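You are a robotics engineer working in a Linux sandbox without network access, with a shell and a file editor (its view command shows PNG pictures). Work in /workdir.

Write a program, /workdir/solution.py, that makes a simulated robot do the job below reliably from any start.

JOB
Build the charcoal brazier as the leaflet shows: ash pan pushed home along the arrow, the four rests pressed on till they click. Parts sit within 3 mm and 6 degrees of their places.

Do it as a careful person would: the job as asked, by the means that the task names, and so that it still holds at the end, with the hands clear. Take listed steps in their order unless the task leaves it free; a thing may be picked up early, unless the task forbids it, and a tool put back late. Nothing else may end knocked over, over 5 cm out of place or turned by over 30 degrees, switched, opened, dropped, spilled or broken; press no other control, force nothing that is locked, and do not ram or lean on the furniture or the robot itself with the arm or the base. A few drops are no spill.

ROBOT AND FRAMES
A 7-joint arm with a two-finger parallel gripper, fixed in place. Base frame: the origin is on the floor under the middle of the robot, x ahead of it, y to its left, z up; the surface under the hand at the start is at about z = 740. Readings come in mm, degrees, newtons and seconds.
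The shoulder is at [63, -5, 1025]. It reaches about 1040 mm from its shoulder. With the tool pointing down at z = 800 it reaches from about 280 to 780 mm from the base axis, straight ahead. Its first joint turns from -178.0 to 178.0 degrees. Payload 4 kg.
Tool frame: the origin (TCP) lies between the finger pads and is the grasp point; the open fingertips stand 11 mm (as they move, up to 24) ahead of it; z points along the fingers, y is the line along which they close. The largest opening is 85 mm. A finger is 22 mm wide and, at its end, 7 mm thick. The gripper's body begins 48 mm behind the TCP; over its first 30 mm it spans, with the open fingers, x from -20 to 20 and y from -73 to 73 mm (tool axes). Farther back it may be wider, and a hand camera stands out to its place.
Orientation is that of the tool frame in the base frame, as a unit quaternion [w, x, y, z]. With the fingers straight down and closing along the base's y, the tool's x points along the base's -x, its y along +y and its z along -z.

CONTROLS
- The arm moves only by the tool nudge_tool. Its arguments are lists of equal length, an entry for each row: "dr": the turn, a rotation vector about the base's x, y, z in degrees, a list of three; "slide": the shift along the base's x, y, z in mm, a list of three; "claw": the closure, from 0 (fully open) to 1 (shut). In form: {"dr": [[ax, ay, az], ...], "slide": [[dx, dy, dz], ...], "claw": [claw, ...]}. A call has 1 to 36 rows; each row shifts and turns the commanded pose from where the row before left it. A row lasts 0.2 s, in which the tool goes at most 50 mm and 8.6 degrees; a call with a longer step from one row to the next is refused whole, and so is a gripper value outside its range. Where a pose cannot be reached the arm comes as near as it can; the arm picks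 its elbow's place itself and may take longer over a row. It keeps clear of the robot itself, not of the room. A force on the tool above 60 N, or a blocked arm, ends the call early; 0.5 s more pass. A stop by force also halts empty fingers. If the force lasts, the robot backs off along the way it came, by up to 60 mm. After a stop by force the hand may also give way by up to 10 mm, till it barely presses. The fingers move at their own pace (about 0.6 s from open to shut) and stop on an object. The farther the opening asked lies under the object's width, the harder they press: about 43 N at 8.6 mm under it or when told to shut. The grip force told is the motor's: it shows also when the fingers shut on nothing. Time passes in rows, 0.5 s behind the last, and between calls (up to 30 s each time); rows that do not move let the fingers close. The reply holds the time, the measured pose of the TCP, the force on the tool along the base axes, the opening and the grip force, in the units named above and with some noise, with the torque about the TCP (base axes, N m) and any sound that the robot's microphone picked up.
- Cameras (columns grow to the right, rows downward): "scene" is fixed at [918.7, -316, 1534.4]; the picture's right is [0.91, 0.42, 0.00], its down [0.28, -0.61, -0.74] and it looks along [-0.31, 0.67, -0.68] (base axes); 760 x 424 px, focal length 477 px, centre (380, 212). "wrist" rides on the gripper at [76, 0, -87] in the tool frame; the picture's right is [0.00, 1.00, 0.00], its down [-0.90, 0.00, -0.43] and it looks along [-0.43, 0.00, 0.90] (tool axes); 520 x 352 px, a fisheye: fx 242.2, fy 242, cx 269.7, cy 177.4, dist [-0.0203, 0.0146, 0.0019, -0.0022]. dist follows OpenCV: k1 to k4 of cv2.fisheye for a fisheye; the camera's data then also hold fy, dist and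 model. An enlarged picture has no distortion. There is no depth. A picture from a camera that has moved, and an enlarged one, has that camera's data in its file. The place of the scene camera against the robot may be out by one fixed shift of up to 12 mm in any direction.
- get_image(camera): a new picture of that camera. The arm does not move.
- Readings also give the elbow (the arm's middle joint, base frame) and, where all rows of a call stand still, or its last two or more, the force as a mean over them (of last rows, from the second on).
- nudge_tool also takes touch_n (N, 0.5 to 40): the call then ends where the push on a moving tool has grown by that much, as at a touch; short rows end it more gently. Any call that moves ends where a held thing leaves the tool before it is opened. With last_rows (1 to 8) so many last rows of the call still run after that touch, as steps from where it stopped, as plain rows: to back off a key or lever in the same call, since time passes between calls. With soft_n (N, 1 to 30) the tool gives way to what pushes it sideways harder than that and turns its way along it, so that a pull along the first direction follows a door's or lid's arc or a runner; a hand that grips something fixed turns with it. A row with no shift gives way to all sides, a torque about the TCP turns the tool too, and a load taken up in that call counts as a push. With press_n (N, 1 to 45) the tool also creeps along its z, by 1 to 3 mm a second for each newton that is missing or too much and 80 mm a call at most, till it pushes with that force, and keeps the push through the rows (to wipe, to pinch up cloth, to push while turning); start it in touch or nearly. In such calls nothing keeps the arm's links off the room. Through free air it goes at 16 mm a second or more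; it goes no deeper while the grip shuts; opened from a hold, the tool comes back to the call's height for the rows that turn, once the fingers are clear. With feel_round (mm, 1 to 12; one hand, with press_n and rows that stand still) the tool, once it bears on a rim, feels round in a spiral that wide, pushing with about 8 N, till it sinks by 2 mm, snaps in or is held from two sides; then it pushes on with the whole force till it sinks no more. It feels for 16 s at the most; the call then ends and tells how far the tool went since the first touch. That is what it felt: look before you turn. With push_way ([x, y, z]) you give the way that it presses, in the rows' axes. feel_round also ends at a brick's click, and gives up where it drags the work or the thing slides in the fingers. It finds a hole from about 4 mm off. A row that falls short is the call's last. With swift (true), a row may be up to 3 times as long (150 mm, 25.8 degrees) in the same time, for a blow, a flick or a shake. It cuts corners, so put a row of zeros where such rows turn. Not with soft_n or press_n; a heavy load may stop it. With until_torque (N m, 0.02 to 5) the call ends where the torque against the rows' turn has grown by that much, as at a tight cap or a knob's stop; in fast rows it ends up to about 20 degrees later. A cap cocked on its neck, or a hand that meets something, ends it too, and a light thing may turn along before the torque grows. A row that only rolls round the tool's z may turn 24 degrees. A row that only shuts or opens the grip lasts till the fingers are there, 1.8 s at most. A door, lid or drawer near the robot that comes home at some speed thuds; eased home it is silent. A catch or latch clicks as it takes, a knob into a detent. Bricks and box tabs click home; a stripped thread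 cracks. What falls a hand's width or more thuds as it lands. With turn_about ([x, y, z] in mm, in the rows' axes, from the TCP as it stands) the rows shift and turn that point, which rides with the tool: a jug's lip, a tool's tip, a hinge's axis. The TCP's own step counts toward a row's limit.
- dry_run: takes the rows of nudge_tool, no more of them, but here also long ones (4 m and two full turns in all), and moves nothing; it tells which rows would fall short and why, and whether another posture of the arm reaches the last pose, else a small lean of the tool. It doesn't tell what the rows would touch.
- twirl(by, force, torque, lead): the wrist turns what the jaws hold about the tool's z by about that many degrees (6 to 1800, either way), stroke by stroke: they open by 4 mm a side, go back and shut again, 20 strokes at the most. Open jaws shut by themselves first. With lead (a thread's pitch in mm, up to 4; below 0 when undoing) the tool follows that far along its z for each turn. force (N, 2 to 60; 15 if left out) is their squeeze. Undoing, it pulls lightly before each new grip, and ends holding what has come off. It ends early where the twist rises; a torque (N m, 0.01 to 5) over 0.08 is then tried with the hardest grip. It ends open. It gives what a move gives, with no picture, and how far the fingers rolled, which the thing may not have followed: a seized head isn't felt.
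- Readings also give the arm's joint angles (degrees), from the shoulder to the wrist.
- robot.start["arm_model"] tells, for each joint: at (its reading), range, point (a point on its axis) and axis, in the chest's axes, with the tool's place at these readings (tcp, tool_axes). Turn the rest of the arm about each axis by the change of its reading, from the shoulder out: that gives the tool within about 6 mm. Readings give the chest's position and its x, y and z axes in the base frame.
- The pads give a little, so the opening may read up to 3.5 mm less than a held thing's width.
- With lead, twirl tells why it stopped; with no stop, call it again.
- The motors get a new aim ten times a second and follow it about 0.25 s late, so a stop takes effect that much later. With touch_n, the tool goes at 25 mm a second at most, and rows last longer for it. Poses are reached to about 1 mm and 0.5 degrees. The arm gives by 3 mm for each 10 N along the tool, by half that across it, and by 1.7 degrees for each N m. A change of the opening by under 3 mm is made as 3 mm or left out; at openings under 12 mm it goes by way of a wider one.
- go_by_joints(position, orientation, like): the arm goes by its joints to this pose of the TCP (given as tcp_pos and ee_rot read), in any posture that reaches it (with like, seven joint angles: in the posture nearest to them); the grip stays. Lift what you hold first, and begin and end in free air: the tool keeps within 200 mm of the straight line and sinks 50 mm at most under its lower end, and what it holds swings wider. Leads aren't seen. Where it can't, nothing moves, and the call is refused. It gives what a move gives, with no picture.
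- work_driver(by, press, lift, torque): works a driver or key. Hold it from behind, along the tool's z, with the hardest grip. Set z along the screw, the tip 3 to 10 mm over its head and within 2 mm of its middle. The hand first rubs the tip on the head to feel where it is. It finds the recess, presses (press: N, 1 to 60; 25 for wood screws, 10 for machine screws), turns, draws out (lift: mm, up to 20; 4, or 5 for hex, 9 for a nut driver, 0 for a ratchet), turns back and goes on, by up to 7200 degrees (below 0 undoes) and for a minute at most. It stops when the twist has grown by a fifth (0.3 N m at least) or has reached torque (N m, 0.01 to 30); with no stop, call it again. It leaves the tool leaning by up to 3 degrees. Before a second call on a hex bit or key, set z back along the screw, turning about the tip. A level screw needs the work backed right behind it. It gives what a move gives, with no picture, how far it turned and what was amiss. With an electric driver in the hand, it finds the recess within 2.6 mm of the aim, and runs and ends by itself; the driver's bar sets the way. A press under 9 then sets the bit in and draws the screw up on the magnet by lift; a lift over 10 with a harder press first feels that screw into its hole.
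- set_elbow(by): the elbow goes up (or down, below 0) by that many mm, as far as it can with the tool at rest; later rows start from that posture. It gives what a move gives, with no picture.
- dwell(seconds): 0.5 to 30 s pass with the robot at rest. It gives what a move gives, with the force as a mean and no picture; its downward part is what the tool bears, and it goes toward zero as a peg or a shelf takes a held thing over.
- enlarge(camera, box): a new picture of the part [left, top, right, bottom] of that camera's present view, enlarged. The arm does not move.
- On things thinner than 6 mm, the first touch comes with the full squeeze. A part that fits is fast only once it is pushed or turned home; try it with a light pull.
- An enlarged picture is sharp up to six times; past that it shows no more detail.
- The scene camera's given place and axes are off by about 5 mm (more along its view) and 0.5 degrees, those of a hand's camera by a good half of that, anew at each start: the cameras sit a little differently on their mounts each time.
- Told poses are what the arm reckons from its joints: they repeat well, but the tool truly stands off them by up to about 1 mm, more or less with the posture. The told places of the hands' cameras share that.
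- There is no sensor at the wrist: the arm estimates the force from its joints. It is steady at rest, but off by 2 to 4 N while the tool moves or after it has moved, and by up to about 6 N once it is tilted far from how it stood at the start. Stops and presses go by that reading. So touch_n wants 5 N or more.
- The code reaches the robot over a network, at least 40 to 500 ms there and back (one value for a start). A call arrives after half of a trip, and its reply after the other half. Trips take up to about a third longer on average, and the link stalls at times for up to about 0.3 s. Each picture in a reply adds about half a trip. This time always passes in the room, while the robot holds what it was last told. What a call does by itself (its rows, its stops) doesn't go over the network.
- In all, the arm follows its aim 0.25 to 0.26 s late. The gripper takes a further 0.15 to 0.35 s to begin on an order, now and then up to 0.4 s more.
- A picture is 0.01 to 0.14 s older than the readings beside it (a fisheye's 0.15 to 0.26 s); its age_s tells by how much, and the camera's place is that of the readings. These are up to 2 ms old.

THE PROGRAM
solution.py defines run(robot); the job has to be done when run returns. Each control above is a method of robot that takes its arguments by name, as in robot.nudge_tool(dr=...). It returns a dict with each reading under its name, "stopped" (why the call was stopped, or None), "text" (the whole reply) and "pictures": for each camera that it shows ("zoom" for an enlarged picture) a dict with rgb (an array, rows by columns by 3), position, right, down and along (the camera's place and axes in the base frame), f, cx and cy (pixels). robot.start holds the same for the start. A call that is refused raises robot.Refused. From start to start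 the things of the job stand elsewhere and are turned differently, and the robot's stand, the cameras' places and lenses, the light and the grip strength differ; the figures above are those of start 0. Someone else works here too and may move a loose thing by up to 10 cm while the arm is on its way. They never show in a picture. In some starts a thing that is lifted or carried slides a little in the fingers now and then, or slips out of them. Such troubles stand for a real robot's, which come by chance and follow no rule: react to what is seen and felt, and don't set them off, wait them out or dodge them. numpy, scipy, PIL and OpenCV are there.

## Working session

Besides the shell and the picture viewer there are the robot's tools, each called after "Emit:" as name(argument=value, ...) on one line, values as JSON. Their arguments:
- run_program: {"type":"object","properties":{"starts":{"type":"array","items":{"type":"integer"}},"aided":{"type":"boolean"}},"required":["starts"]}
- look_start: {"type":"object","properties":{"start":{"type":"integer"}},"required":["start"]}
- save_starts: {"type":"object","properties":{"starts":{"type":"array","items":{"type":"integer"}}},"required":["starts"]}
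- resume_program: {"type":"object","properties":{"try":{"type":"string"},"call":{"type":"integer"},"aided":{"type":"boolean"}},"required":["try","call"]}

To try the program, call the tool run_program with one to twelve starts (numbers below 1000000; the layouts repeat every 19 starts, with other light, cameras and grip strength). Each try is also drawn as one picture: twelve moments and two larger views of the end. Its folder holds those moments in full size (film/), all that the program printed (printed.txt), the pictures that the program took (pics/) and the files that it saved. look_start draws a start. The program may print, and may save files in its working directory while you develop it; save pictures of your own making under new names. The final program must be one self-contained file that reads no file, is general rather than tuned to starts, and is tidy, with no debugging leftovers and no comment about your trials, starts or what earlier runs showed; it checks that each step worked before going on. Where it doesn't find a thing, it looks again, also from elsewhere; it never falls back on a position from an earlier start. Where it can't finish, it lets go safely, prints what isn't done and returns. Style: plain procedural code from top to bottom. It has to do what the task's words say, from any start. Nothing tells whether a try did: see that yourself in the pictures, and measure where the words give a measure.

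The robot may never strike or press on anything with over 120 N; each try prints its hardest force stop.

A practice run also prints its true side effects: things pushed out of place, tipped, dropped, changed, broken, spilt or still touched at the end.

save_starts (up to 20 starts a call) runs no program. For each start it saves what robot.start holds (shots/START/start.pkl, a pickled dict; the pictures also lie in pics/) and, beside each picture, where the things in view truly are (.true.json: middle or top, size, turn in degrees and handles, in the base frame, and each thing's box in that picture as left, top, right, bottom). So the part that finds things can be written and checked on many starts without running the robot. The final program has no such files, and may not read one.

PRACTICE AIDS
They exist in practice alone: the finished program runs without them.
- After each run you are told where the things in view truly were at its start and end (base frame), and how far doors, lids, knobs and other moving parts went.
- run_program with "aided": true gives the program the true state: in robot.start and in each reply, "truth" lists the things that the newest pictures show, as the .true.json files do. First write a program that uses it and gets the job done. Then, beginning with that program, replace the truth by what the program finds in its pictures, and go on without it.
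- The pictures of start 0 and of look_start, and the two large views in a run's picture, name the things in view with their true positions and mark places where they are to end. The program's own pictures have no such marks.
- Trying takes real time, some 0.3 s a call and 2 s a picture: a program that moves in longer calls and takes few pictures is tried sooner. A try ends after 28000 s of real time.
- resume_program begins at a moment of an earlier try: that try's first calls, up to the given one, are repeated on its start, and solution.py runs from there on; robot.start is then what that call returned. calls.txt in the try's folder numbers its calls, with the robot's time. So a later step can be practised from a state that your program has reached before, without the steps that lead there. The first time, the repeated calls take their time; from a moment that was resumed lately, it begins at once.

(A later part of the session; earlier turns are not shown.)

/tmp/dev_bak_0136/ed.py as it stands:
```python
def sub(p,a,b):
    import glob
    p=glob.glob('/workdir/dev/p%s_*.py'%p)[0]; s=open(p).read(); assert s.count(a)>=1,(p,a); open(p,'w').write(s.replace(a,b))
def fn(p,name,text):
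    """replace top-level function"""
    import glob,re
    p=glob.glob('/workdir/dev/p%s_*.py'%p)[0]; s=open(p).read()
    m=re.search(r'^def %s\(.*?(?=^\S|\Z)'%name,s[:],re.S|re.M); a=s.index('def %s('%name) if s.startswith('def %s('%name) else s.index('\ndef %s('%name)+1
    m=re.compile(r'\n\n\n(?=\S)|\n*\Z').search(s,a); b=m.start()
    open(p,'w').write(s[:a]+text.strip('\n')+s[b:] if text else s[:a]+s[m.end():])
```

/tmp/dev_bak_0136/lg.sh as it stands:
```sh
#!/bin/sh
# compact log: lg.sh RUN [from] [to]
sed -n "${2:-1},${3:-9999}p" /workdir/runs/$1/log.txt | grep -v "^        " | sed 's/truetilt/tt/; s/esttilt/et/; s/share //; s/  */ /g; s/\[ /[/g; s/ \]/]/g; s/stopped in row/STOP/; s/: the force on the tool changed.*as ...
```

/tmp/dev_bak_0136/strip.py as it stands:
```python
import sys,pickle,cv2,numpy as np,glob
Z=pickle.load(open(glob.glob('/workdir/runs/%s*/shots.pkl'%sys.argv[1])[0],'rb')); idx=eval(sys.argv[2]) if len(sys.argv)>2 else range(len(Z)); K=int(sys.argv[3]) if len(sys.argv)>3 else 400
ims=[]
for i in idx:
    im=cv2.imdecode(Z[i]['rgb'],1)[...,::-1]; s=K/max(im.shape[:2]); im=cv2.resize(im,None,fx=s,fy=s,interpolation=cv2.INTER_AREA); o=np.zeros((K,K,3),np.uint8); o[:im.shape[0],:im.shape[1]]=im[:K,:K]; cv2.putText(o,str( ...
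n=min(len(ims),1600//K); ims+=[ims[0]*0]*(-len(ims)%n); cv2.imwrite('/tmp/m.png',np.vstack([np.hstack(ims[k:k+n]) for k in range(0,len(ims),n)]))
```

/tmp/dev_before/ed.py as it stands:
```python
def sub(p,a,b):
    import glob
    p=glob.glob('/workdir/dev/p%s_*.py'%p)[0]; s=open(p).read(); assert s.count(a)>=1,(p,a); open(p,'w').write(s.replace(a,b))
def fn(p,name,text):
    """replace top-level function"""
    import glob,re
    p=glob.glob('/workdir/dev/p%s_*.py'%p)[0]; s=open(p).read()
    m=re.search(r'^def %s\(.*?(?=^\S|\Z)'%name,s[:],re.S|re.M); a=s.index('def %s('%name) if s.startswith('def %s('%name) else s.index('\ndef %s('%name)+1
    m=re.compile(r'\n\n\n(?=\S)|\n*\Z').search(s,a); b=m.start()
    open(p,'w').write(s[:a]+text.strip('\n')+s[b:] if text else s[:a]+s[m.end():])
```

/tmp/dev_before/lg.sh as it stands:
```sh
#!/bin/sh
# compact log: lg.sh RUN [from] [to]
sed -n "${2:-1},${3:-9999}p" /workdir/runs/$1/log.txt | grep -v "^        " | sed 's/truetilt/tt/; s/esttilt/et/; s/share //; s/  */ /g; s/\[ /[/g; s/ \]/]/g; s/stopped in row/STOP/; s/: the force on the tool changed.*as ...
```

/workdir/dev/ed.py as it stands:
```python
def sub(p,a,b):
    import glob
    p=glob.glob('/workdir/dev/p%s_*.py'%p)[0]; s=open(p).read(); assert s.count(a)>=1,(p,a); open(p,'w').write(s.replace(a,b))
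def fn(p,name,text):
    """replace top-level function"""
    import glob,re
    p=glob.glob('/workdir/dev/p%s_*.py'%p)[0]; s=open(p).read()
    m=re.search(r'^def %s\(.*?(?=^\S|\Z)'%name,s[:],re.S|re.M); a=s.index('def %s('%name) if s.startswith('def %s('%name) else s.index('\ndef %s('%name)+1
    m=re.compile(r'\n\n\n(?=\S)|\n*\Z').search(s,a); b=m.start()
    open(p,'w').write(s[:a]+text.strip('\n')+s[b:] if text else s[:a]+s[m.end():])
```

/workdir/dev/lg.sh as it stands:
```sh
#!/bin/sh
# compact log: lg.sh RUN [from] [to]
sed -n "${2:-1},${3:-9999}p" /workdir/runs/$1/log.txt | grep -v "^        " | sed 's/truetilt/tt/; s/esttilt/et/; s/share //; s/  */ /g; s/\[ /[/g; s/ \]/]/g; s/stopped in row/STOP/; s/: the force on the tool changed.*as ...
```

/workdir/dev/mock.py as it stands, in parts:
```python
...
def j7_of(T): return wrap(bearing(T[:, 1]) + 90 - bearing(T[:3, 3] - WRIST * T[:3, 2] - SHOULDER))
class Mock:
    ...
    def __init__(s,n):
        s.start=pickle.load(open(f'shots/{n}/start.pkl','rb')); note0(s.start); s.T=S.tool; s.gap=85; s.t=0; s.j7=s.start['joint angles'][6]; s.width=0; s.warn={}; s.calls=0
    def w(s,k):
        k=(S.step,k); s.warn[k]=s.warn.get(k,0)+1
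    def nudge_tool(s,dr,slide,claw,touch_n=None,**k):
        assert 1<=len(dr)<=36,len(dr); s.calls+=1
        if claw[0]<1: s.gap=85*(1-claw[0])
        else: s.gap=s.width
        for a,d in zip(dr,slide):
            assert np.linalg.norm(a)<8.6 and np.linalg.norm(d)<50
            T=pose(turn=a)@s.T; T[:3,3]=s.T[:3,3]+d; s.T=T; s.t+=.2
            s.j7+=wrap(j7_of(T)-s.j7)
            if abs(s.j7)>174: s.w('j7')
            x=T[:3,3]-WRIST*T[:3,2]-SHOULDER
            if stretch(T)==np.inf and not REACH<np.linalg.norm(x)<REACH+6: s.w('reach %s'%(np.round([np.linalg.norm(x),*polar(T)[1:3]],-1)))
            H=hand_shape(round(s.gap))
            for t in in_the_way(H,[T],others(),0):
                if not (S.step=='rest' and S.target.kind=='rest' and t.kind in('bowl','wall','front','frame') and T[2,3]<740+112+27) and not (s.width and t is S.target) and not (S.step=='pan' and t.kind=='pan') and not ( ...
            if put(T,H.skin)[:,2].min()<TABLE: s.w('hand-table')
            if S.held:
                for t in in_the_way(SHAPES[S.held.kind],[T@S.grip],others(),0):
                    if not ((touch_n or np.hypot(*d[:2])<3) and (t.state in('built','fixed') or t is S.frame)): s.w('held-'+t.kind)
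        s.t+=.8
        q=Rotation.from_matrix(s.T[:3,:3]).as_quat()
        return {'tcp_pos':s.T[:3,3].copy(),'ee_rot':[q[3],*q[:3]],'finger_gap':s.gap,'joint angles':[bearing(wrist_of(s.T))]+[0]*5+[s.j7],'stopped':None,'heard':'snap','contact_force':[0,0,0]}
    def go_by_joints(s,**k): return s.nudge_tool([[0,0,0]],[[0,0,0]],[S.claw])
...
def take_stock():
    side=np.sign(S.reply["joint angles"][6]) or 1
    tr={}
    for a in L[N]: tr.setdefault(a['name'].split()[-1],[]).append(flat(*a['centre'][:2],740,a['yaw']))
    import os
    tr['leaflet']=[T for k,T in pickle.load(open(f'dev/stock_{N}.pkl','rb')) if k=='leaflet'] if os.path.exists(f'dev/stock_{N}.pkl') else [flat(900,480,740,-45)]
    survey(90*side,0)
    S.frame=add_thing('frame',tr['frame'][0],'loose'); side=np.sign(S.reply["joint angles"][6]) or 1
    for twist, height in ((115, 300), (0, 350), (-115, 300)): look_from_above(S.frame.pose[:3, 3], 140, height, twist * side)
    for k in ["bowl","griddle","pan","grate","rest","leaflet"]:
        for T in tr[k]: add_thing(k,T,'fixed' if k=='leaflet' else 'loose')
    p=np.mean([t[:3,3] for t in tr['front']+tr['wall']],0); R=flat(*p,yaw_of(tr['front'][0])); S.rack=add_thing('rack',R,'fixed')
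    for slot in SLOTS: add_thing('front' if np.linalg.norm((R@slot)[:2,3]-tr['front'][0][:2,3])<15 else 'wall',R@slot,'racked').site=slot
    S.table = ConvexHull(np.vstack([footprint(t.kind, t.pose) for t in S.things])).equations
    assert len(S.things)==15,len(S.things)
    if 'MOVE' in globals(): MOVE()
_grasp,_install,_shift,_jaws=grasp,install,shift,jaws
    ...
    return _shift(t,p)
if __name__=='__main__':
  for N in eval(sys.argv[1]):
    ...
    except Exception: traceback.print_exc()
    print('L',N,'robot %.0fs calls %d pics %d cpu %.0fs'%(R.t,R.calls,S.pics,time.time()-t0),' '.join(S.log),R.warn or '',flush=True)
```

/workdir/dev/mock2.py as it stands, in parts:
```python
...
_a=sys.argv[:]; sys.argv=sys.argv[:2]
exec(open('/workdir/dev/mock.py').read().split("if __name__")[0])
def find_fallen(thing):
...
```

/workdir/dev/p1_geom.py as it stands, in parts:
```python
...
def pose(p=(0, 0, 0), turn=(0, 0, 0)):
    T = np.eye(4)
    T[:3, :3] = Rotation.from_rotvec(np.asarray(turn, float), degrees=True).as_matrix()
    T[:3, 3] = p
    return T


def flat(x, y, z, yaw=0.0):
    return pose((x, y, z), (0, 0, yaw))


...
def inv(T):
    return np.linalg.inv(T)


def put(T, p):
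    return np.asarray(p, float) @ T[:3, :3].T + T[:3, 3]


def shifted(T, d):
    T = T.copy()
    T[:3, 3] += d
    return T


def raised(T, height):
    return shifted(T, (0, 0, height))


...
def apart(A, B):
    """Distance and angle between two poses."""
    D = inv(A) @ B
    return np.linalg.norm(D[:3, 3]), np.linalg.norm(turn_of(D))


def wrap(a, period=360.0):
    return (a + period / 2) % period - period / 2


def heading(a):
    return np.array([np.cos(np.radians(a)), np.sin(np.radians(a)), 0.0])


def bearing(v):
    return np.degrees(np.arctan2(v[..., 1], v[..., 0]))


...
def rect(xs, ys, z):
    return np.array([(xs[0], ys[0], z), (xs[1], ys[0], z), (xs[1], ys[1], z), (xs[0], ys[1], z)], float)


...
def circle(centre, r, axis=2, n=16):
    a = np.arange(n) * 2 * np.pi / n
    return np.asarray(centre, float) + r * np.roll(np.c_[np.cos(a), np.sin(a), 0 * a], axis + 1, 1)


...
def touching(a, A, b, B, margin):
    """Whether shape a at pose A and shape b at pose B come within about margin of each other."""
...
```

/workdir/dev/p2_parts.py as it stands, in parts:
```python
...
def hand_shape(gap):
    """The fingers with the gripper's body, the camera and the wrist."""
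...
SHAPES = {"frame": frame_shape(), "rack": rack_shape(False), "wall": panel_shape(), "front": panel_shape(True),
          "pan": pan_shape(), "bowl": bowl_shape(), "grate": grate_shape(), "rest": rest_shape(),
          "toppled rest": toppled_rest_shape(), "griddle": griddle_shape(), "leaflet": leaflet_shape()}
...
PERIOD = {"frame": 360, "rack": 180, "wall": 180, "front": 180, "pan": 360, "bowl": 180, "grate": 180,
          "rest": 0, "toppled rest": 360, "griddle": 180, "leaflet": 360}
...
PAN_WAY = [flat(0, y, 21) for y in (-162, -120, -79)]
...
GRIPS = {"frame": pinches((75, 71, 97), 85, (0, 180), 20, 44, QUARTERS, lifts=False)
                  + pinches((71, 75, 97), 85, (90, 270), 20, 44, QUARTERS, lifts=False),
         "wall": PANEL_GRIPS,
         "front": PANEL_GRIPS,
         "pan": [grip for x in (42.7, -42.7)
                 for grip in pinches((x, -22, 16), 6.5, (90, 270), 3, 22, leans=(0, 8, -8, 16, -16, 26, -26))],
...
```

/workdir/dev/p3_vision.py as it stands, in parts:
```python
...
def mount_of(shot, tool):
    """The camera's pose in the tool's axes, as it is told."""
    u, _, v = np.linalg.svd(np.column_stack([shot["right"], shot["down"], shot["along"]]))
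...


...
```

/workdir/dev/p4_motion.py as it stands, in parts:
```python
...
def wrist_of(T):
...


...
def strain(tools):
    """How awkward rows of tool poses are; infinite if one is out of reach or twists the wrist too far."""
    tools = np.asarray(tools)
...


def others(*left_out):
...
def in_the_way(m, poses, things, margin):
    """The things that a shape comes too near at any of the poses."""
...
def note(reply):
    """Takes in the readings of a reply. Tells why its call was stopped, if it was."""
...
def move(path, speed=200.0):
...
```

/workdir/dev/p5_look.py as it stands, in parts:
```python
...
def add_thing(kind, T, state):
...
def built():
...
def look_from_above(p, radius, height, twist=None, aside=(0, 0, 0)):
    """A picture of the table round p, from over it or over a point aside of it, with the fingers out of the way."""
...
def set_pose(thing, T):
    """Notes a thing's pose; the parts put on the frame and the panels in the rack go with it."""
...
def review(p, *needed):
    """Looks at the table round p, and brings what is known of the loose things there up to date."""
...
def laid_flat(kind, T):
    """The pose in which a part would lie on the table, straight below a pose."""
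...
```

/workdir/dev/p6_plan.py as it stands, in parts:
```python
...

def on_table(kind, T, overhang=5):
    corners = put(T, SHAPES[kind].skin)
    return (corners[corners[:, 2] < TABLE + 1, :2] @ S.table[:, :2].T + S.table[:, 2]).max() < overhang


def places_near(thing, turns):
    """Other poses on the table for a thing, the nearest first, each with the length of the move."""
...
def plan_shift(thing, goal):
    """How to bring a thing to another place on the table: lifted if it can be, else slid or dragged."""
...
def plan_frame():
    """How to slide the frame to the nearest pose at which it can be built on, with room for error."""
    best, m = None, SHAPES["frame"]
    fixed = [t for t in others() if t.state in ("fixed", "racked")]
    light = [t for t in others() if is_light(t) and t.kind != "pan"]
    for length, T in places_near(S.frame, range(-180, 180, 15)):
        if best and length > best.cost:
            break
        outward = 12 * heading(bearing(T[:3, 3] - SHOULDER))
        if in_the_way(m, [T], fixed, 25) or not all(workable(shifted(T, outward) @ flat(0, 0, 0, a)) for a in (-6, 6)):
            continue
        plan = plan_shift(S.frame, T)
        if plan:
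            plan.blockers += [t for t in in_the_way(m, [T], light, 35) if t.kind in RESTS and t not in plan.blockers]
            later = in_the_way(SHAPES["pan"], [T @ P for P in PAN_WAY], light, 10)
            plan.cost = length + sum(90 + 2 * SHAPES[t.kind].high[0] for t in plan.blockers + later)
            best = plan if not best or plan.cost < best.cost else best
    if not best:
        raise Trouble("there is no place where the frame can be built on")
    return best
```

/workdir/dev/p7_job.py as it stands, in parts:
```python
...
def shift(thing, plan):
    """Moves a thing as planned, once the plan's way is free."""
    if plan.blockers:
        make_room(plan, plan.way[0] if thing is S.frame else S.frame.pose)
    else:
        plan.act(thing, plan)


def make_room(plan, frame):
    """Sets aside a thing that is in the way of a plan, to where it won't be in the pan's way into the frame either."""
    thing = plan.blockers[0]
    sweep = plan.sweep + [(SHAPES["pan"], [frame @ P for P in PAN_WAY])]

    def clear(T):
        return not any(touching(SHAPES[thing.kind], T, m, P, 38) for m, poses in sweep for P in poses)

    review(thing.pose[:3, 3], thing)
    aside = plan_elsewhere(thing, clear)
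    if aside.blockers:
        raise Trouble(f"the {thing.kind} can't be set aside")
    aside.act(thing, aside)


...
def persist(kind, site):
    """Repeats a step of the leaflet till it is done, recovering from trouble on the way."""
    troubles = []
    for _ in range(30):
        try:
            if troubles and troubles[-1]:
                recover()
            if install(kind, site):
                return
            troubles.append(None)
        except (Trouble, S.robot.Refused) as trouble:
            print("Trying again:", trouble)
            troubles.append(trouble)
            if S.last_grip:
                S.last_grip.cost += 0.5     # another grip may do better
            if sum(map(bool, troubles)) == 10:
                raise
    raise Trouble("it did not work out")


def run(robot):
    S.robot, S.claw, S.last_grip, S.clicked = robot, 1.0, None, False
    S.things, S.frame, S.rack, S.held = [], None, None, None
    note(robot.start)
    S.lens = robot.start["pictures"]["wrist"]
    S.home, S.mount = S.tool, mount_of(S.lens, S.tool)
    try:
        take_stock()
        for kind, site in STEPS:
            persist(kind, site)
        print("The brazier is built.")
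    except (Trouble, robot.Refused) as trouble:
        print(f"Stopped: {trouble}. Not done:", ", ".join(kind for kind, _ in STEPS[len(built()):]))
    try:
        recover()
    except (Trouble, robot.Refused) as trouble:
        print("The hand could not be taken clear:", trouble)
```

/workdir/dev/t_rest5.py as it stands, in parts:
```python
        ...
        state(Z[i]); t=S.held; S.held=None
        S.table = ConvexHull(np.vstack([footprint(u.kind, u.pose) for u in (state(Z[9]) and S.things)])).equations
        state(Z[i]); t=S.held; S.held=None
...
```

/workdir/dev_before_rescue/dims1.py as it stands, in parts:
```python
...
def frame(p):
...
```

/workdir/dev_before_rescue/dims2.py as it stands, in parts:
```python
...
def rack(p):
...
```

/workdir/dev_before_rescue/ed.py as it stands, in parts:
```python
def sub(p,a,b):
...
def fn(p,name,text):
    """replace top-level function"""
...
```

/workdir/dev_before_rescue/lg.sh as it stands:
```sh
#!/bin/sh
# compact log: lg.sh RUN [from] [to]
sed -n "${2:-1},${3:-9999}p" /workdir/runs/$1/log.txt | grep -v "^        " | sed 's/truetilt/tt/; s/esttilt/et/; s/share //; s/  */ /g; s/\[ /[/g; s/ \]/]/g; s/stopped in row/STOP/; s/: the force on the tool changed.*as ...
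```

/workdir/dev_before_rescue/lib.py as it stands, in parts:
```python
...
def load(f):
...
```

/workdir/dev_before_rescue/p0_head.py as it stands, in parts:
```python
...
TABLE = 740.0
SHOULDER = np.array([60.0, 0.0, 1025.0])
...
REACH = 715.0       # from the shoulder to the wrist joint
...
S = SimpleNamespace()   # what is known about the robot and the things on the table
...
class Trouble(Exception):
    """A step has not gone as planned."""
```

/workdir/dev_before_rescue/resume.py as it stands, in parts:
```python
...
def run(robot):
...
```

```bash
cd /workdir && export OMP_NUM_THREADS=1 && python - <<'EOF'
exec(open('dev/ed.py').read())
sub(5,'''            S.table = ConvexHull(np.vstack([footprint(t.kind, t.pose) for t in S.things])).equations
            return
''','''            S.table = table_area()
            return
''')
fn(5,'footprint','''
def table_area():
    """A rectangle that is safely on the table: square with the rack, which is fixed to it, and round all the things."""
    feet = np.vstack([footprint(t.kind, t.pose) for t in S.things])
    return feet.min(0), feet.max(0)


def footprint(kind, T):
    """The points at which a thing touches the table, in the rack's axes."""
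    skin = put(T, SHAPES[kind].skin)
    return put(inv(S.rack.pose), skin[skin[:, 2] < TABLE + 1])[:, :2]
''')
fn(6,'on_table','''
def on_table(kind, T):
    feet = footprint(kind, T)
    return (feet > S.table[0] - 5).all() and (feet < S.table[1] + 5).all()
''')
EOF
sed -i 's/S.table = ConvexHull.*/S.table = table_area()/' dev/mock.py dev/t_rest5.py; sed -i 's/    S.table = ConvexHull.*/    S.table = table_area()/' dev/resume.py
cat > dev/mock4.py <<'EOF'
"""planner stress test: measured stocks + noise + someone moves a thing.  mock4.py LAYOUTS SEEDS [check]"""
import sys,io,contextlib
_a=sys.argv[:]; sys.argv=sys.argv[:2]
exec(open('/workdir/dev/mock.py').read().split("if __name__")[0])
STOCKS=pickle.load(open('/workdir/dev/stocks.pkl','rb'))
if len(_a)<4:
    def _nudge(s,dr,slide,claw,touch_n=None,**k):
        s.calls+=1; s.gap=85*(1-claw[0]) if claw[0]<1 else s.width
        for a,d in zip(dr,slide):
            T=pose(turn=a)@s.T; T[:3,3]=s.T[:3,3]+d; s.T=T; s.t+=.2; s.j7+=wrap(j7_of(T)-s.j7)
            if abs(s.j7)>174: s.w('j7')
            if np.linalg.norm(wrist_of(T))>REACH+6: s.w('reach')
        q=Rotation.from_matrix(s.T[:3,:3]).as_quat()
        return {'tcp_pos':s.T[:3,3].copy(),'ee_rot':[q[3],*q[:3]],'finger_gap':s.gap,'joint angles':[bearing(wrist_of(s.T))]+[0]*5+[s.j7],'stopped':None,'heard':'snap','contact_force':[0,0,0]}
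    Mock.nudge_tool=_nudge
def jolt(t):
    for _ in range(200):
        T=shifted(t.pose@flat(0,0,0,rng.normal()*2),rng.uniform(50,100)*heading(rng.uniform(0,360)))
        f=footprint(t.kind,T)
        if not in_the_way(SHAPES[t.kind],[T],others(t),8) and (f>S.table[0]-(60,10)).all() and (f<S.table[1]+(60,10)).all():
            S.log.append('MOVED-%s(%.0f,%.0f)'%(t.kind,*(T-t.pose)[:2,3])); set_pose(t,T); return
def take_stock():
    for k,st,T,site in STOCKS[N]:
        t=add_thing(k,T if st=='racked' or k=='rack' else T@flat(*rng.normal(size=2)*2,0,rng.normal()*.5),st); t.site=site
        if k=='frame': S.frame=t
        if k=='rack': S.rack=t
    S.table=table_area(); look_from_above(S.frame.pose[:3,3],140,300,0)
    S.victim=rng.choice(['frame','frame','frame','pan','bowl','grate','rest','griddle']) if SEED%5 else None
    if S.victim=='frame' and rng.random()<.6: jolt(S.frame); S.victim=None
def spot(t,v,a):
    if t.kind==S.victim and t.state=='loose': S.victim=None; jolt(t)
    return True
_measure=measure_frame
def measure_frame(p):
    if S.victim=='frame' and not built(): S.victim=None; jolt(S.frame)
    _measure(p)
def press(*a,**k): pass
if __name__=='__main__':
  for SEED in eval(_a[2]):
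   for N in eval(_a[1]):
    rng=np.random.default_rng(1000*N+SEED)
    for gs in GRIPS.values():
        for g in gs: g.cost=g.__dict__.setdefault('cost0',g.cost)
    S.pics=0; S.step='-'; S.log=[]; S.target=None; S.pending=0; t0=time.time(); R=Mock(N); out=io.StringIO()
    with contextlib.redirect_stdout(out):
        try: run(R)
        except Exception: traceback.print_exc(file=sys.stdout)
    out=out.getvalue().strip().split('\n'); ok=out[-1]=='The brazier is built.'
    print('ok  ' if ok else 'FAIL','L%d s%d'%(N,SEED),'cpu %.0f'%(time.time()-t0),' '.join(l for l in S.log if l[0] in '[M'),R.warn or '',list(dict.fromkeys(o.replace('Trying again: ','') for o in out[:-1])) or '','' if ok else out[-1][:70],flush=True)
EOF
(timeout 560 python dev/mock4.py "range(0,19,2)" "[0]" > /tmp/a.txt 2>&1 &  timeout 560 python dev/mock4.py "range(1,19,2)" "[0]" > /tmp/b.txt 2>&1; wait); cat /tmp/a.txt /tmp/b.txt | cut -c1-260
```

```text
ok   L0 s0 cpu 56 [slide frame 25 30°]  ['there is no better place for the pan'] 
ok   L2 s0 cpu 2    
ok   L4 s0 cpu 12 [slide frame 50 45°]   
ok   L6 s0 cpu 29 [slide frame 50 30°]   
ok   L8 s0 cpu 2    
ok   L10 s0 cpu 19 [slide frame 100 0°]   
ok   L12 s0 cpu 27 [slide frame 125 75°] [slide bowl 100 0°]   
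ok   L14 s0 cpu 21 [slide frame 75 30°]   
ok   L16 s0 cpu 2 [slide frame 25 30°]   
ok   L18 s0 cpu 2    
ok   L1 s0 cpu 17 [slide frame 25 30°] [slide bowl 0 45°]   
ok   L3 s0 cpu 5 [slide frame 50 45°] [slide bowl 25 0°]   
ok   L5 s0 cpu 2 [slide bowl 25 0°]   
ok   L7 s0 cpu 2 [slide frame 50 0°]   
ok   L9 s0 cpu 2 [carry pan 25 45°]   
ok   L11 s0 cpu 17 [slide frame 75 30°]   
ok   L13 s0 cpu 2 [carry pan 0 45°]   
ok   L15 s0 cpu 66 [slide frame 50 30°]  ['there is no better place for the pan'] 
ok   L17 s0 cpu 24 [slide frame 50 45°]   
```

```bash
cd /workdir && export OMP_NUM_THREADS=1; (python dev/mock4.py "range(0,19,2)" "[1,2,3,4,6,7]" > /tmp/a.txt 2>&1 &  python dev/mock4.py "range(1,19,2)" "[1,2,3,4,6,7]" > /tmp/b.txt 2>&1; wait); cat /tmp/a.txt /tmp/b.txt | grep -c ^ok;  cat /tmp/a.txt /tmp/b.txt | grep "FAIL\|\['\|{" | cut -c1-330
```

```text
Still running in the background as job /tmp/bash_jobs.1000/a62206f096ac (pid 11017).
```

```bash
cd /workdir && for r in 051_start85 051_start86 051_start88; do echo "== $r"; dev/lg.sh $r | grep "SABOT\|STEP[DF]\|!!\|settle\|shift\|thud\|STOP.*force on\|seek\|find_fallen [a-z]" | grep -v "find_fallen [a-z]* astray" | cut -c1-140 | awk '!s[substr($0,6)]++' | head -48; done
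```

```text
== 051_start85
 83 #37 rows 7 tcp [611.6 48.8 968.9] F [-0.7 0.7 0.6] gap 18.0 touch None thud
 83 SABOTAGE wall #38
 88 !! move #39 the wall has left the fingers
 126 settle wall astray pic15 0.98 at [549. 133.3 761.6] err [0. -0.7 0.6] yaw -0.4 tt 63 et 62.9
 188 STEPDONE wall
 233 !! plan_rerack #113 the wall lies where the fingers can't get hold of it
 274 settle wall astray pic32 1.0 at [548.7 133.4 761.2] err [-0.3 -0.6 0.2] yaw -0.5 tt 63 et 63.1
 294 !! plan_rerack #134 the wall lies where the fingers can't get hold of it
 331 settle wall astray pic39 1.0 at [549. 133.7 761.4] err [0. -0.3 0.4] yaw -0.7 tt 63 et 63.1
 351 !! plan_rerack #155 the wall lies where the fingers can't get hold of it
 389 settle wall astray pic46 0.99 at [549. 133.7 761.4] err [0. -0.3 0.4] yaw -0.6 tt 63 et 63.1
 404 !! plan_rerack #176 the wall lies where the fingers can't get hold of it
 439 settle wall astray pic53 0.98 at [548.8 133.9 761.4] err [-0.2 -0.1 0.4] yaw -0.8 tt 63 et 63.1
 458 !! plan_rerack #197 the wall lies where the fingers can't get hold of it
 458 STEPFAILED wall the wall lies where the fingers can't get hold of it
 507 STEPDONE front
 514 shift #229 pan carry 25mm 90deg blockers []
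 581 SABOTAGE pan #267
 587 !! move #268 the pan has left the fingers
 620 settle pan astray pic73 0.76 at [520.5 -185.4 810.] err [0.5 -0.4 -0.] yaw -13.0 tt 67 et 66.8
 704 STEPDONE pan
 728 SABOTAGE bowl #347
 733 !! move #348 the bowl has left the fingers
 768 settle bowl astray pic90 0.75 at [704.5 41.4 836.1] err [-0.5 -0.6 -0.9] yaw 20.1 tt 63 et 62.6
 783 !! plan_elsewhere #371 there is no better place for the bowl
 816 settle bowl astray pic97 0.78 at [704.5 41.1 836.2] err [-0.5 -0.9 -0.8] yaw 19.9 tt 63 et 62.6
 836 !! plan_elsewhere #392 there is no better place for the bowl
 869 settle bowl astray pic104 0.77 at [704.7 41.4 836.] err [-0.3 -0.6 -1.] yaw 20.0 tt 63 et 62.6
 886 !! plan_elsewhere #413 there is no better place for the bowl
 920 settle bowl astray pic111 0.79 at [704.6 40.9 836.2] err [-0.4 -1.1 -0.8] yaw 19.9 tt 63 et 62.6
 936 !! plan_elsewhere #434 there is no better place for the bowl
 936 STEPFAILED bowl there is no better place for the bowl
== 051_start86
 56 shift #27 frame slide 100mm 0deg blockers ['rest']
 117 shift #51 frame slide 100mm 0deg blockers []
 144 seek #65
 175 SABOTAGE wall #89
 179 !! move #90 the wall has left the fingers
 214 settle wall astray pic24 0.98 at [524.2 151.8 803.2] err [-5.8 -2.2 0.2] yaw -0.1 tt 0 et 0.1
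 279 STEPDONE wall
 391 STEPDONE front
 459 STEPDONE pan
 502 STEPDONE bowl
 549 STEPDONE grate
 589 STEPDONE rest
 624 #384 rows 10 tcp [592.6 195.1 875.6] F [1.6 1.8 -0.7] gap 24.8 touch None STOP 6: the force on the tool passed its limit at snap
 698 #432 rows 1 tcp [370.4 210.8 928.2] F [1.4 0.6 0.7] gap 41.6 touch None thud, thud
 698 #433 rows 1 tcp [370.4 210.8 928.2] F [1.4 0.6 0.7] gap 41.6 touch None thud
 698 SABOTAGE rest #433
 702 !! move #434 the rest has left the fingers
 735 seek #453
 754 find_fallen toppled rest loose err [28.3 -30.2 -115.] yaw 14.1 tt 0 et 0.0
 754 shift #459 toppled rest carry 25mm 0deg blockers []
 762 seek #464
 773 seek #471
 786 shift #477 toppled rest carry 50mm 90deg blockers []
 823 seek #482
 867 shift #505 toppled rest carry 225mm 90deg blockers ['griddle']
 902 !! plan_elsewhere #508 there is no better place for the griddle
 902 !! plan_elsewhere #508 there is no better place for the toppled rest
 966 seek #526
 982 find_fallen toppled rest loose err [391.4 -15.6 -115.] yaw 19.5 tt 0 et 0.0
 982 !! plan_elsewhere #529 there is no better place for the toppled rest
 1037 seek #547
 1053 find_fallen toppled rest loose err [393.6 -15.9 -115.] yaw 20.3 tt 0 et 0.0
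 1053 !! plan_elsewhere #550 there is no better place for the toppled rest
 1053 STEPFAILED rest there is no better place for the toppled rest
== 051_start88
 61 shift #27 frame slide 125mm 60deg blockers []
 114 seek #46
 135 SABOTAGE wall #63
 139 !! move #64 the wall has left the fingers
 174 settle wall astray pic18 0.88 at [101.7 500. 809.7] err [0.7 -0. 0.7] yaw 0.2 tt 26 et 25.9
 225 STEPDONE wall
 315 SABOTAGE front #177
 321 !! move #178 the front has left the fingers
 355 settle front astray pic42 0.8 at [404.5 433.9 789.1] err [0.5 -0.1 0.1] yaw -17.8 tt 109 et 108.0
 371 !! plan_rerack #200 the front lies where the fingers can't get hold of it
 402 settle front astray pic49 0.9 at [404.8 434.2 789.6] err [0.8 0.2 0.6] yaw -18.1 tt 109 et 109.0
 416 !! plan_rerack #221 the front lies where the fingers can't get hold of it
 453 settle front astray pic56 0.92 at [404.8 434.1 790.] err [0.8 0.1 1.] yaw -18.2 tt 109 et 109.0
 470 !! plan_rerack #242 the front lies where the fingers can't get hold of it
 503 settle front astray pic63 0.9 at [404.5 434.1 789.6] err [0.5 0.1 0.6] yaw -18.2 tt 109 et 108.9
 518 !! plan_rerack #263 the front lies where the fingers can't get hold of it
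 518 STEPFAILED front the front lies where the fingers can't get hold of it
 528 !! plan_elsewhere #269 there is no better place for the pan
 560 settle pan loose pic72 0.93 at [353.4 270. 757.5] err [-0.6 -1. 0.5] yaw -0.2 tt 0 et 0.0
 573 find_fallen pan loose err [-0.4 -1.8 0.5] yaw -0.3 tt 0 et 0.0
 580 !! plan_elsewhere #296 there is no better place for the pan
 612 settle pan loose pic81 0.94 at [353.5 270.2 757.5] err [-0.5 -0.8 0.5] yaw -0.2 tt 0 et 0.0
 625 find_fallen pan loose err [-0.4 -1.4 0.5] yaw -0.2 tt 0 et 0.0
 634 !! plan_elsewhere #324 there is no better place for the pan
 664 settle pan loose pic90 0.94 at [353.2 269.8 757.5] err [-0.8 -1.2 0.5] yaw -0.2 tt 0 et 0.0
 679 find_fallen pan loose err [-0.3 -1.6 0.5] yaw -0.3 tt 0 et 0.0
 686 !! plan_elsewhere #352 there is no better place for the pan
 721 settle pan loose pic99 0.92 at [353.3 269.8 757.5] err [-0.7 -1.2 0.5] yaw -0.3 tt 0 et 0.0
 734 find_fallen pan loose err [-0.1 -1.2 0.5] yaw -0.2 tt 0 et 0.0
 742 !! plan_elsewhere #380 there is no better place for the pan
 742 STEPFAILED pan there is no better place for the pan
 749 !! plan_elsewhere #383 there is no better place for the bowl
 756 !! plan_elsewhere #386 there is no better place for the bowl
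 761 !! plan_elsewhere #389 there is no better place for the bowl
 768 !! plan_elsewhere #392 there is no better place for the bowl
 775 !! plan_elsewhere #395 there is no better place for the bowl
 775 STEPFAILED bowl there is no better place for the bowl
```

```bash
cd /workdir && export OMP_NUM_THREADS=1 && python dev/strip.py 051_start85 "[26,28,85,87]" 380 && cp /tmp/m.png /tmp/m1.png && python dev/strip.py 051_start88 "[37,39,40,42]" 380 && python -c "
import cv2,numpy as np
cv2.imwrite('/tmp/m.png',np.vstack([cv2.imread('/tmp/m1.png'),cv2.imread('/tmp/m.png')]))"; dev/lg.sh 051_start86 | grep -B9 -A3 "#384" | cut -c1-150
```

```text
 602 #370 rows 9 tcp [191.4 574.4 767.2] F [-0.2 0.3 -1.7] gap 44.4 touch 13.0 
 605 feel short 0.4
 607 grasp rest True gap 25.6 lean 0 j1-az 4 j2 54 j7 -10 F 31
 609 gauge pic77 [0.82, 0.81] moved [0.3 0.1 0. 0. -0.3 -0.1] err [-0.4 -0.1 -1.6] yaw -0.0 tt 0 et 0.2 TRUEoff [0.5 0.4 -1.6]
 617 confirm frame True pic78 [0.72] err [0.4 0.9 -2.] yaw -0.2 tt 0 et 0.0
 620 gauge pic79 [0.78, 0.77] moved [0.3 0.1 0. -0. -0.3 -0.1] err [-0.8 -0.2 -1.1] yaw -0.0 tt 0 et 0.2 TRUEoff [0.8 0.7 -1.1]
 620 find_pin pic79 0.87 off [-0.7 -0.8]
 622 #383 rows 7 tcp [592.4 194.2 880.4] F [-0.6 1.3 3.3] gap 25.6 touch 13.0 
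 624 feel short 1.9
 624 #384 rows 10 tcp [592.6 195.1 875.6] F [1.6 1.8 -0.7] gap 24.8 touch None STOP 6: the force on the tool passed its limit at snap
 629 STEPDONE rest
 629 install ======== rest #386
 634 confirm rest True pic80 [0.61] err [-0.7 0.8 -1.2] yaw -0.0 tt 0 et 0.0
```

View /tmp/m.png

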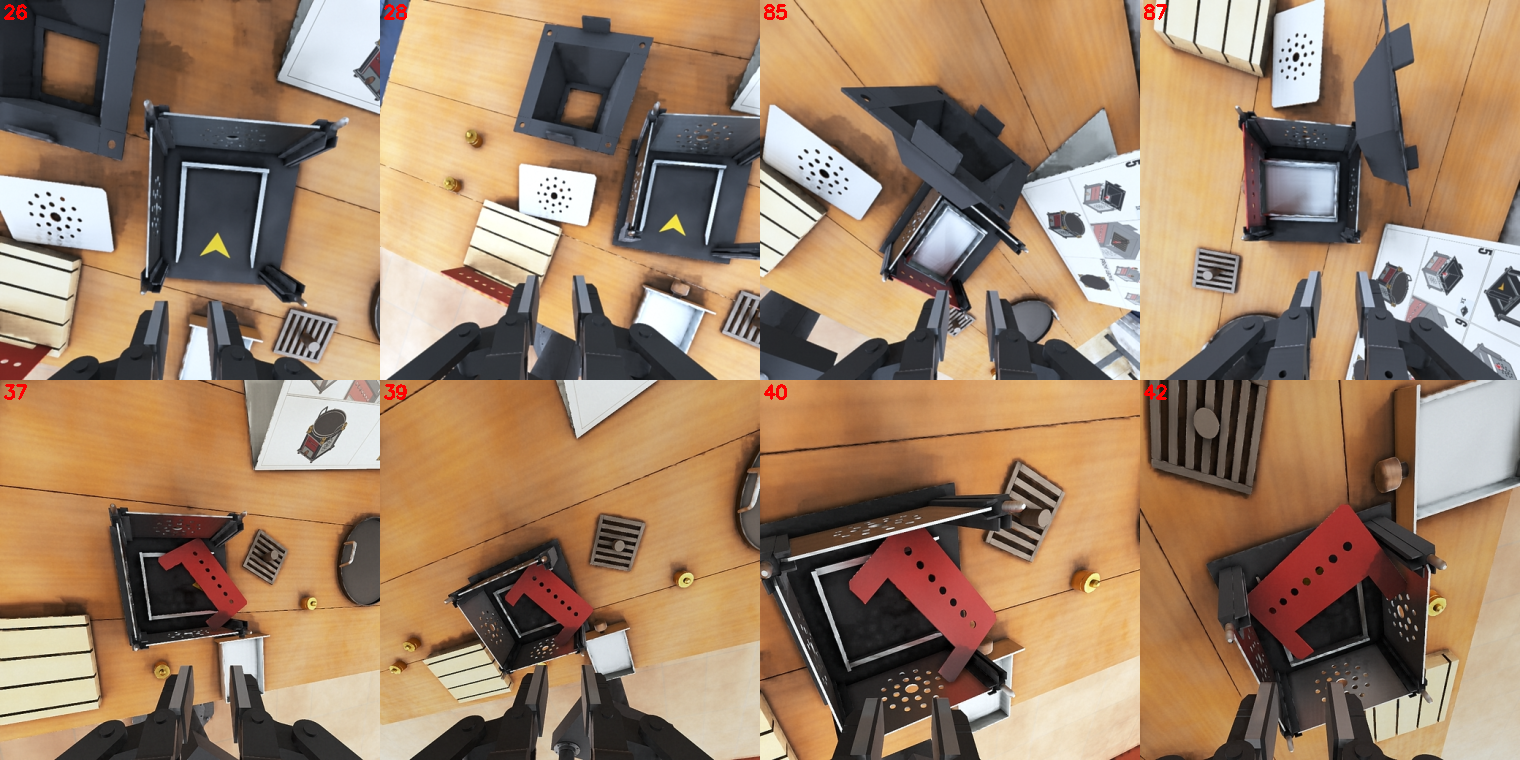

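```bash
cat /tmp/a.txt /tmp/b.txt | grep -c ^ok;  cat /tmp/a.txt /tmp/b.txt | grep "FAIL\|\['\|{" | cut -c1-330
```

```text
74
ok   L0 s1 cpu 64 [slide frame 25 30°] MOVED-frame(70,-40) [slide frame 50 30°]  ['there is no better place for the pan'] 
FAIL L14 s1 cpu 522   ['there is no better place for the pan', 'there is no place where the frame can be built on'] Stopped: there is no place where the frame can be built on. Not done: 
ok   L0 s2 cpu 72 MOVED-griddle(49,-68) [slide frame 25 30°]  ['there is no better place for the pan'] 
ok   L14 s2 cpu 70 [slide frame 100 30°] [slide frame 25 0°] MOVED-rest(-79,11)  ['there is no better place for the pan'] 
ok   L0 s3 cpu 77 [slide frame 25 30°] MOVED-bowl(75,-35)  ['there is no better place for the pan'] 
ok   L3 s1 cpu 64 [slide frame 50 45°] MOVED-frame(21,60) [slide frame 100 45°] [slide bowl 75 0°]  ['there is no better place for the pan'] 
ok   L5 s1 cpu 3 MOVED-frame(74,-41) [slide frame 50 30°] [slide bowl 25 0°] {('wall', 'reach'): 8} ['the wall sits badly in the fingers'] 
ok   L15 s1 cpu 101 [slide frame 50 30°] MOVED-rest(13,54)  ['there is no better place for the pan'] 
ok   L15 s2 cpu 106 [slide frame 50 30°] MOVED-rest(-17,49)  ['there is no better place for the pan'] 
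ok   L15 s3 cpu 115 [slide frame 50 30°] MOVED-bowl(-22,81)  ['there is no better place for the pan'] 
ok   L5 s4 cpu 6 MOVED-frame(51,-15) [slide frame 25 30°] [slide bowl 25 0°] {('wall', 'reach'): 6} ['the wall sits badly in the fingers'] 
ok   L15 s4 cpu 103 MOVED-griddle(55,-33) [slide frame 50 30°]  ['there is no better place for the pan'] 
ok   L15 s6 cpu 106 [slide frame 50 30°] MOVED-bowl(-74,13)  ['there is no better place for the pan'] 
```

```bash
cd /workdir && export OMP_NUM_THREADS=1 && cat > dev/t_pan2.py <<'EOF'
import sys
a=sys.argv[:]; sys.argv=['x','0','0']
exec(open('/workdir/dev/mock4.py').read().split("if __name__=='__main__':\n  for SEED")[0])
ims=[]
for N,SEED in eval(a[1]):
    rng=np.random.default_rng(1000*N+SEED); S.things=[]; S.held=None; S.pics=0; S.step='-'; S.log=[]; S.target=None; S.pending=0; S.robot=Mock(N); S.claw=1; note(S.robot.start); S.mount=mount_of(S.lens,S.tool); take_stock()
    plan=plan_frame(); pan=next(t for t in S.things if t.kind=='pan'); print(N,[t.kind for t in plan.blockers],apart(S.frame.pose,plan.way[0]))
    for g in GRIPS['pan']:
        takes=np.array([raised(pan.pose @ flat(0, 0, h), up) for h, up in ((0, 0), (25, 0), (50, 0), (50, 40))]) @ g.pose
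        print('%.0f%s'%(strain(takes),''.join(t.kind[:2] for t in in_the_way(hand_shape(g.opening),takes,others(pan),3.5))),end=' ')
    sweep = plan.sweep + [(SHAPES["pan"], [plan.way[0] @ P for P in PAN_WAY])]
    im=np.full((420,420,3),255,np.uint8); c=S.frame.pose[:2,3]; px=lambda q:np.c_[210+(q[...,0]-c[0])/2.5,210-(q[...,1]-c[1])/2.5].astype(np.int32)
    def poly(m,T,col): 
        q=px(put(T,m.skin)); cv2.polylines(im,[cv2.convexHull(q)],True,col,1)
    for t in S.things: poly(SHAPES[t.kind],t.pose,(0,0,0))
    for m,ps in sweep[1:]:
        for T in ps: poly(m,T,(255,150,150))
    cv2.polylines(im,[px(put(S.rack.pose,rect(*zip(*S.table),0)))],True,(0,160,0),1); cv2.circle(im,tuple(px(SHOULDER[None])[0]),4,(0,0,255),-1)
    n=[0,0,0]
    for length,T in places_near(pan,(0,45,-45,90,-90)):
        if not in_the_way(SHAPES['pan'],[T],others(pan),25):
            n[0]+=1; ok=not any(touching(SHAPES['pan'],T,m,P,38) for m,poses in sweep for P in poses); n[1]+=ok
            cv2.circle(im,tuple(px(T[None,:2,3])[0]),2,(0,0,255) if ok else (180,180,180),-1)
    print('\nfree, clear',n); ims.append(im)
cv2.imwrite('/tmp/m.png',np.hstack(ims))
EOF
python dev/t_pan2.py "[(14,1),(0,0),(15,0)]"
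```

```text
14 ['pan'] (np.float64(74.99998832427532), np.float64(45.0000000000027))
1 1 1 1 0 1 0 0 0 0 0 0 0 0 1 1 1 1 1 1 0fr 0 0 0 0 0 0 0 
free, clear [58, 0, 0]
0 ['pan'] (np.float64(100.00000056475481), np.float64(30.000000000000746))
1 1 0 1 0 1 0 0 0 0 0 0 0 0 0 1 0 1 0 1fr 0 0 0 0 0 0 0 0fr 
free, clear [63, 0, 0]
15 ['pan'] (np.float64(74.99999880065008), np.float64(15.000000000000092))
1 1 1 1 1 2 1 0 0 0 0 0 0 0wa 1 1 1 1 1 1 0 0 0 0 0 0 0 0 
free, clear [74, 0, 0]
```

View /tmp/m.png

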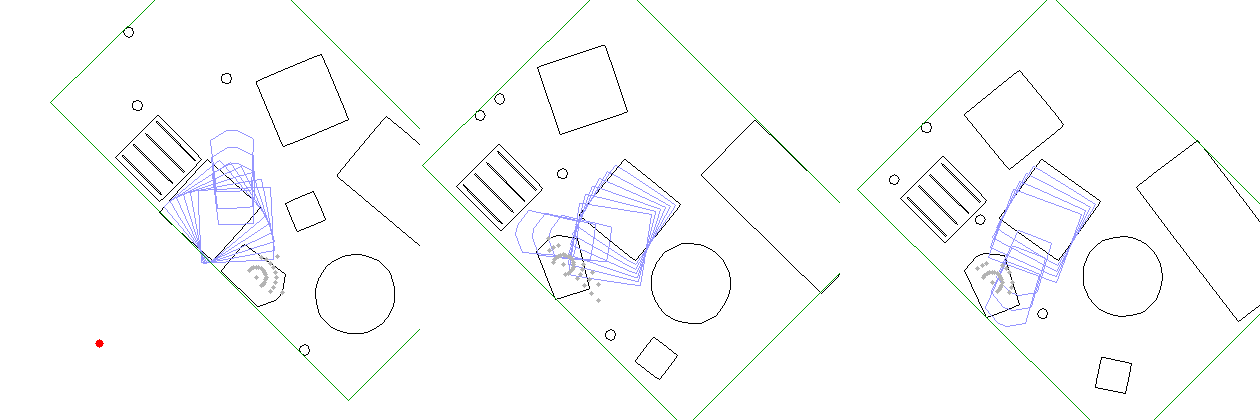

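```bash
cd /workdir && export OMP_NUM_THREADS=1 && cat /tmp/a.txt /tmp/b.txt | grep "FAIL" | cut -c1-200; kill -- -$(cat /tmp/bash_jobs.1000/a62206f096ac/pid); python - <<'EOF'
exec(open('dev/ed.py').read())
fn(6,'places_near','''
def places_near(thing, turns, far=750):
    """Other poses on the table for a thing, the nearest first, each with the length of the move."""
    m, low = SHAPES[thing.kind], laid_flat(thing.kind, thing.pose)
    shifts = [d * heading(a) for d in range(25, far, 25) for a in range(0, 360, 15 if d < 200 else 6)]
    moves = [(np.linalg.norm(d) + abs(turn) * m.high[0] / 70, d, turn) for d in [np.zeros(3), *shifts] for turn in turns]
    for length, d, turn in sorted(moves, key=lambda option: option[0])[1:]:
        T = shifted(low @ flat(0, 0, 0, turn), d)
        if on_table(thing.kind, T):
            yield length, T
''')
fn(6,'plan_elsewhere','''
def plan_elsewhere(thing, suits=lambda T: True, sweep=()):
    """How to bring a thing to the nearest free place that suits and is clear of some shapes at their poses."""
    best, m = None, SHAPES[thing.kind]
    for room, squeeze in ((25, 0), (10, 300)):
        for length, T in places_near(thing, (0, 45, -45, 90, -90) if PERIOD[thing.kind] else (0,)):
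            if best and length + squeeze > best.cost:
                break
            if in_the_way(m, [T], others(thing), room) or any(touching(m, T, *swept, room + 13) for swept in sweep):
                continue
            plan = suits(T) and plan_shift(thing, T)
            if plan:
                plan.cost = length + squeeze + 200 * len(plan.blockers) + 60 * (plan.act is drag)
                best = plan if not best or plan.cost < best.cost else best
    if not best:
        thing.stuck, thing.lost = True, thing.pose if thing.upset else None
        raise Trouble(f"there is no better place for the {thing.kind}")
    return best
''')
sub(6,'places_near(S.frame, range(-180, 180, 15))','places_near(S.frame, range(-180, 180, 15), 300)')
fn(7,'make_room','''
def make_room(plan, frame):
    """Sets aside a thing that is in the way of a plan, to where it won't be in the pan's way into the frame either."""
    thing = plan.blockers[0]
    sweep = plan.sweep + [(SHAPES["pan"], [frame @ P for P in PAN_WAY])]
    review(thing.pose[:3, 3], thing)
    aside = plan_elsewhere(thing, sweep=[(m, P) for m, poses in sweep for P in poses])
    if aside.blockers:
        thing.stuck = True
        raise Trouble(f"the {thing.kind} can't be set aside")
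    aside.act(thing, aside)
''')
EOF
(timeout 570 python dev/mock4.py "[14,0]" "[1,2]" check > /tmp/a.txt 2>&1 &  timeout 570 python dev/mock4.py "[15,3]" "[1,2]" check > /tmp/b.txt 2>&1; wait); cat /tmp/a.txt /tmp/b.txt | cut -c1-260
```

```text
FAIL L14 s1 cpu 522   ['there is no better place for the pan', 'there is no place where the frame can be built on'] Stopped: there is no place where the frame can be built on. Not done: 
ok   L14 s1 cpu 60 [slide frame 75 45°] MOVED-grate(24,65) {('wall', 'hand-pan'): 7, ('bowl', 'hand-bowl'): 1, ('griddle', 'hand-griddle'): 4}  
ok   L0 s1 cpu 72 [slide frame 100 30°] MOVED-frame(-74,19) [slide frame 125 15°] [carry pan 525 0°] {('wall', 'hand-pan'): 7, ('bowl', 'hand-bowl'): 1, ('griddle', 'hand-griddle'): 4}  
ok   L14 s2 cpu 54 [slide frame 50 45°] MOVED-rest(-79,11) {('wall', 'hand-pan'): 7, ('bowl', 'hand-bowl'): 1, ('griddle', 'hand-griddle'): 4}  
ok   L0 s2 cpu 60 [slide frame 100 15°] [carry pan 25 90°] MOVED-griddle(49,-68) {('wall', 'hand-pan'): 7, ('bowl', 'hand-bowl'): 1, ('griddle', 'hand-griddle'): 4}  
ok   L15 s1 cpu 71 [slide frame 75 15°] MOVED-rest(13,54) {('wall', 'hand-pan'): 7, ('bowl', 'hand-bowl'): 1, ('griddle', 'hand-griddle'): 4}  
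ok   L3 s1 cpu 63 [slide frame 50 45°] MOVED-frame(21,60) [slide frame 125 15°] [slide bowl 25 0°] {('wall', 'hand-pan'): 7, ('bowl', 'hand-bowl'): 1, ('griddle', 'hand-griddle'): 4}  
ok   L15 s2 cpu 73 [slide frame 75 15°] MOVED-rest(-17,49) {('wall', 'hand-pan'): 7, ('bowl', 'hand-bowl'): 1, ('griddle', 'hand-griddle'): 4}  
ok   L3 s2 cpu 10 MOVED-frame(30,47) [slide frame 100 45°] [slide bowl 25 0°] {('bowl', 'hand-bowl'): 1, ('griddle', 'hand-griddle'): 4}  
```

```bash
cd /workdir && export OMP_NUM_THREADS=1 && python - <<'EOF'
exec(open('dev/ed.py').read())
sub(6,'sum(90 + 2 * SHAPES[t.kind].high[0] for t in plan.blockers + later)','sum(90 + 4 * SHAPES[t.kind].high[0] for t in plan.blockers + later)')
EOF
sed -i "s/^    print('ok  '/    S.log+=['G%d'%sum(l[0] not in '[M' for l in S.log)]; print('ok  '/; s/if l\[0\] in '\[M')/if l[0] in '[MG')/" dev/mock4.py
(python dev/mock4.py "range(0,19,2)" "[0,1,2,3,4,6,7,8]" > /tmp/a.txt 2>&1 &  python dev/mock4.py "range(1,19,2)" "[0,1,2,3,4,6,7,8]" > /tmp/b.txt 2>&1; wait); cat /tmp/a.txt /tmp/b.txt | grep -c ^ok;  cat /tmp/a.txt /tmp/b.txt | grep "FAIL\|\['\|{" | cut -c1-330
```

```text
Still running in the background as job /tmp/bash_jobs.1000/a51c16eda7bf (pid 11490).
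```

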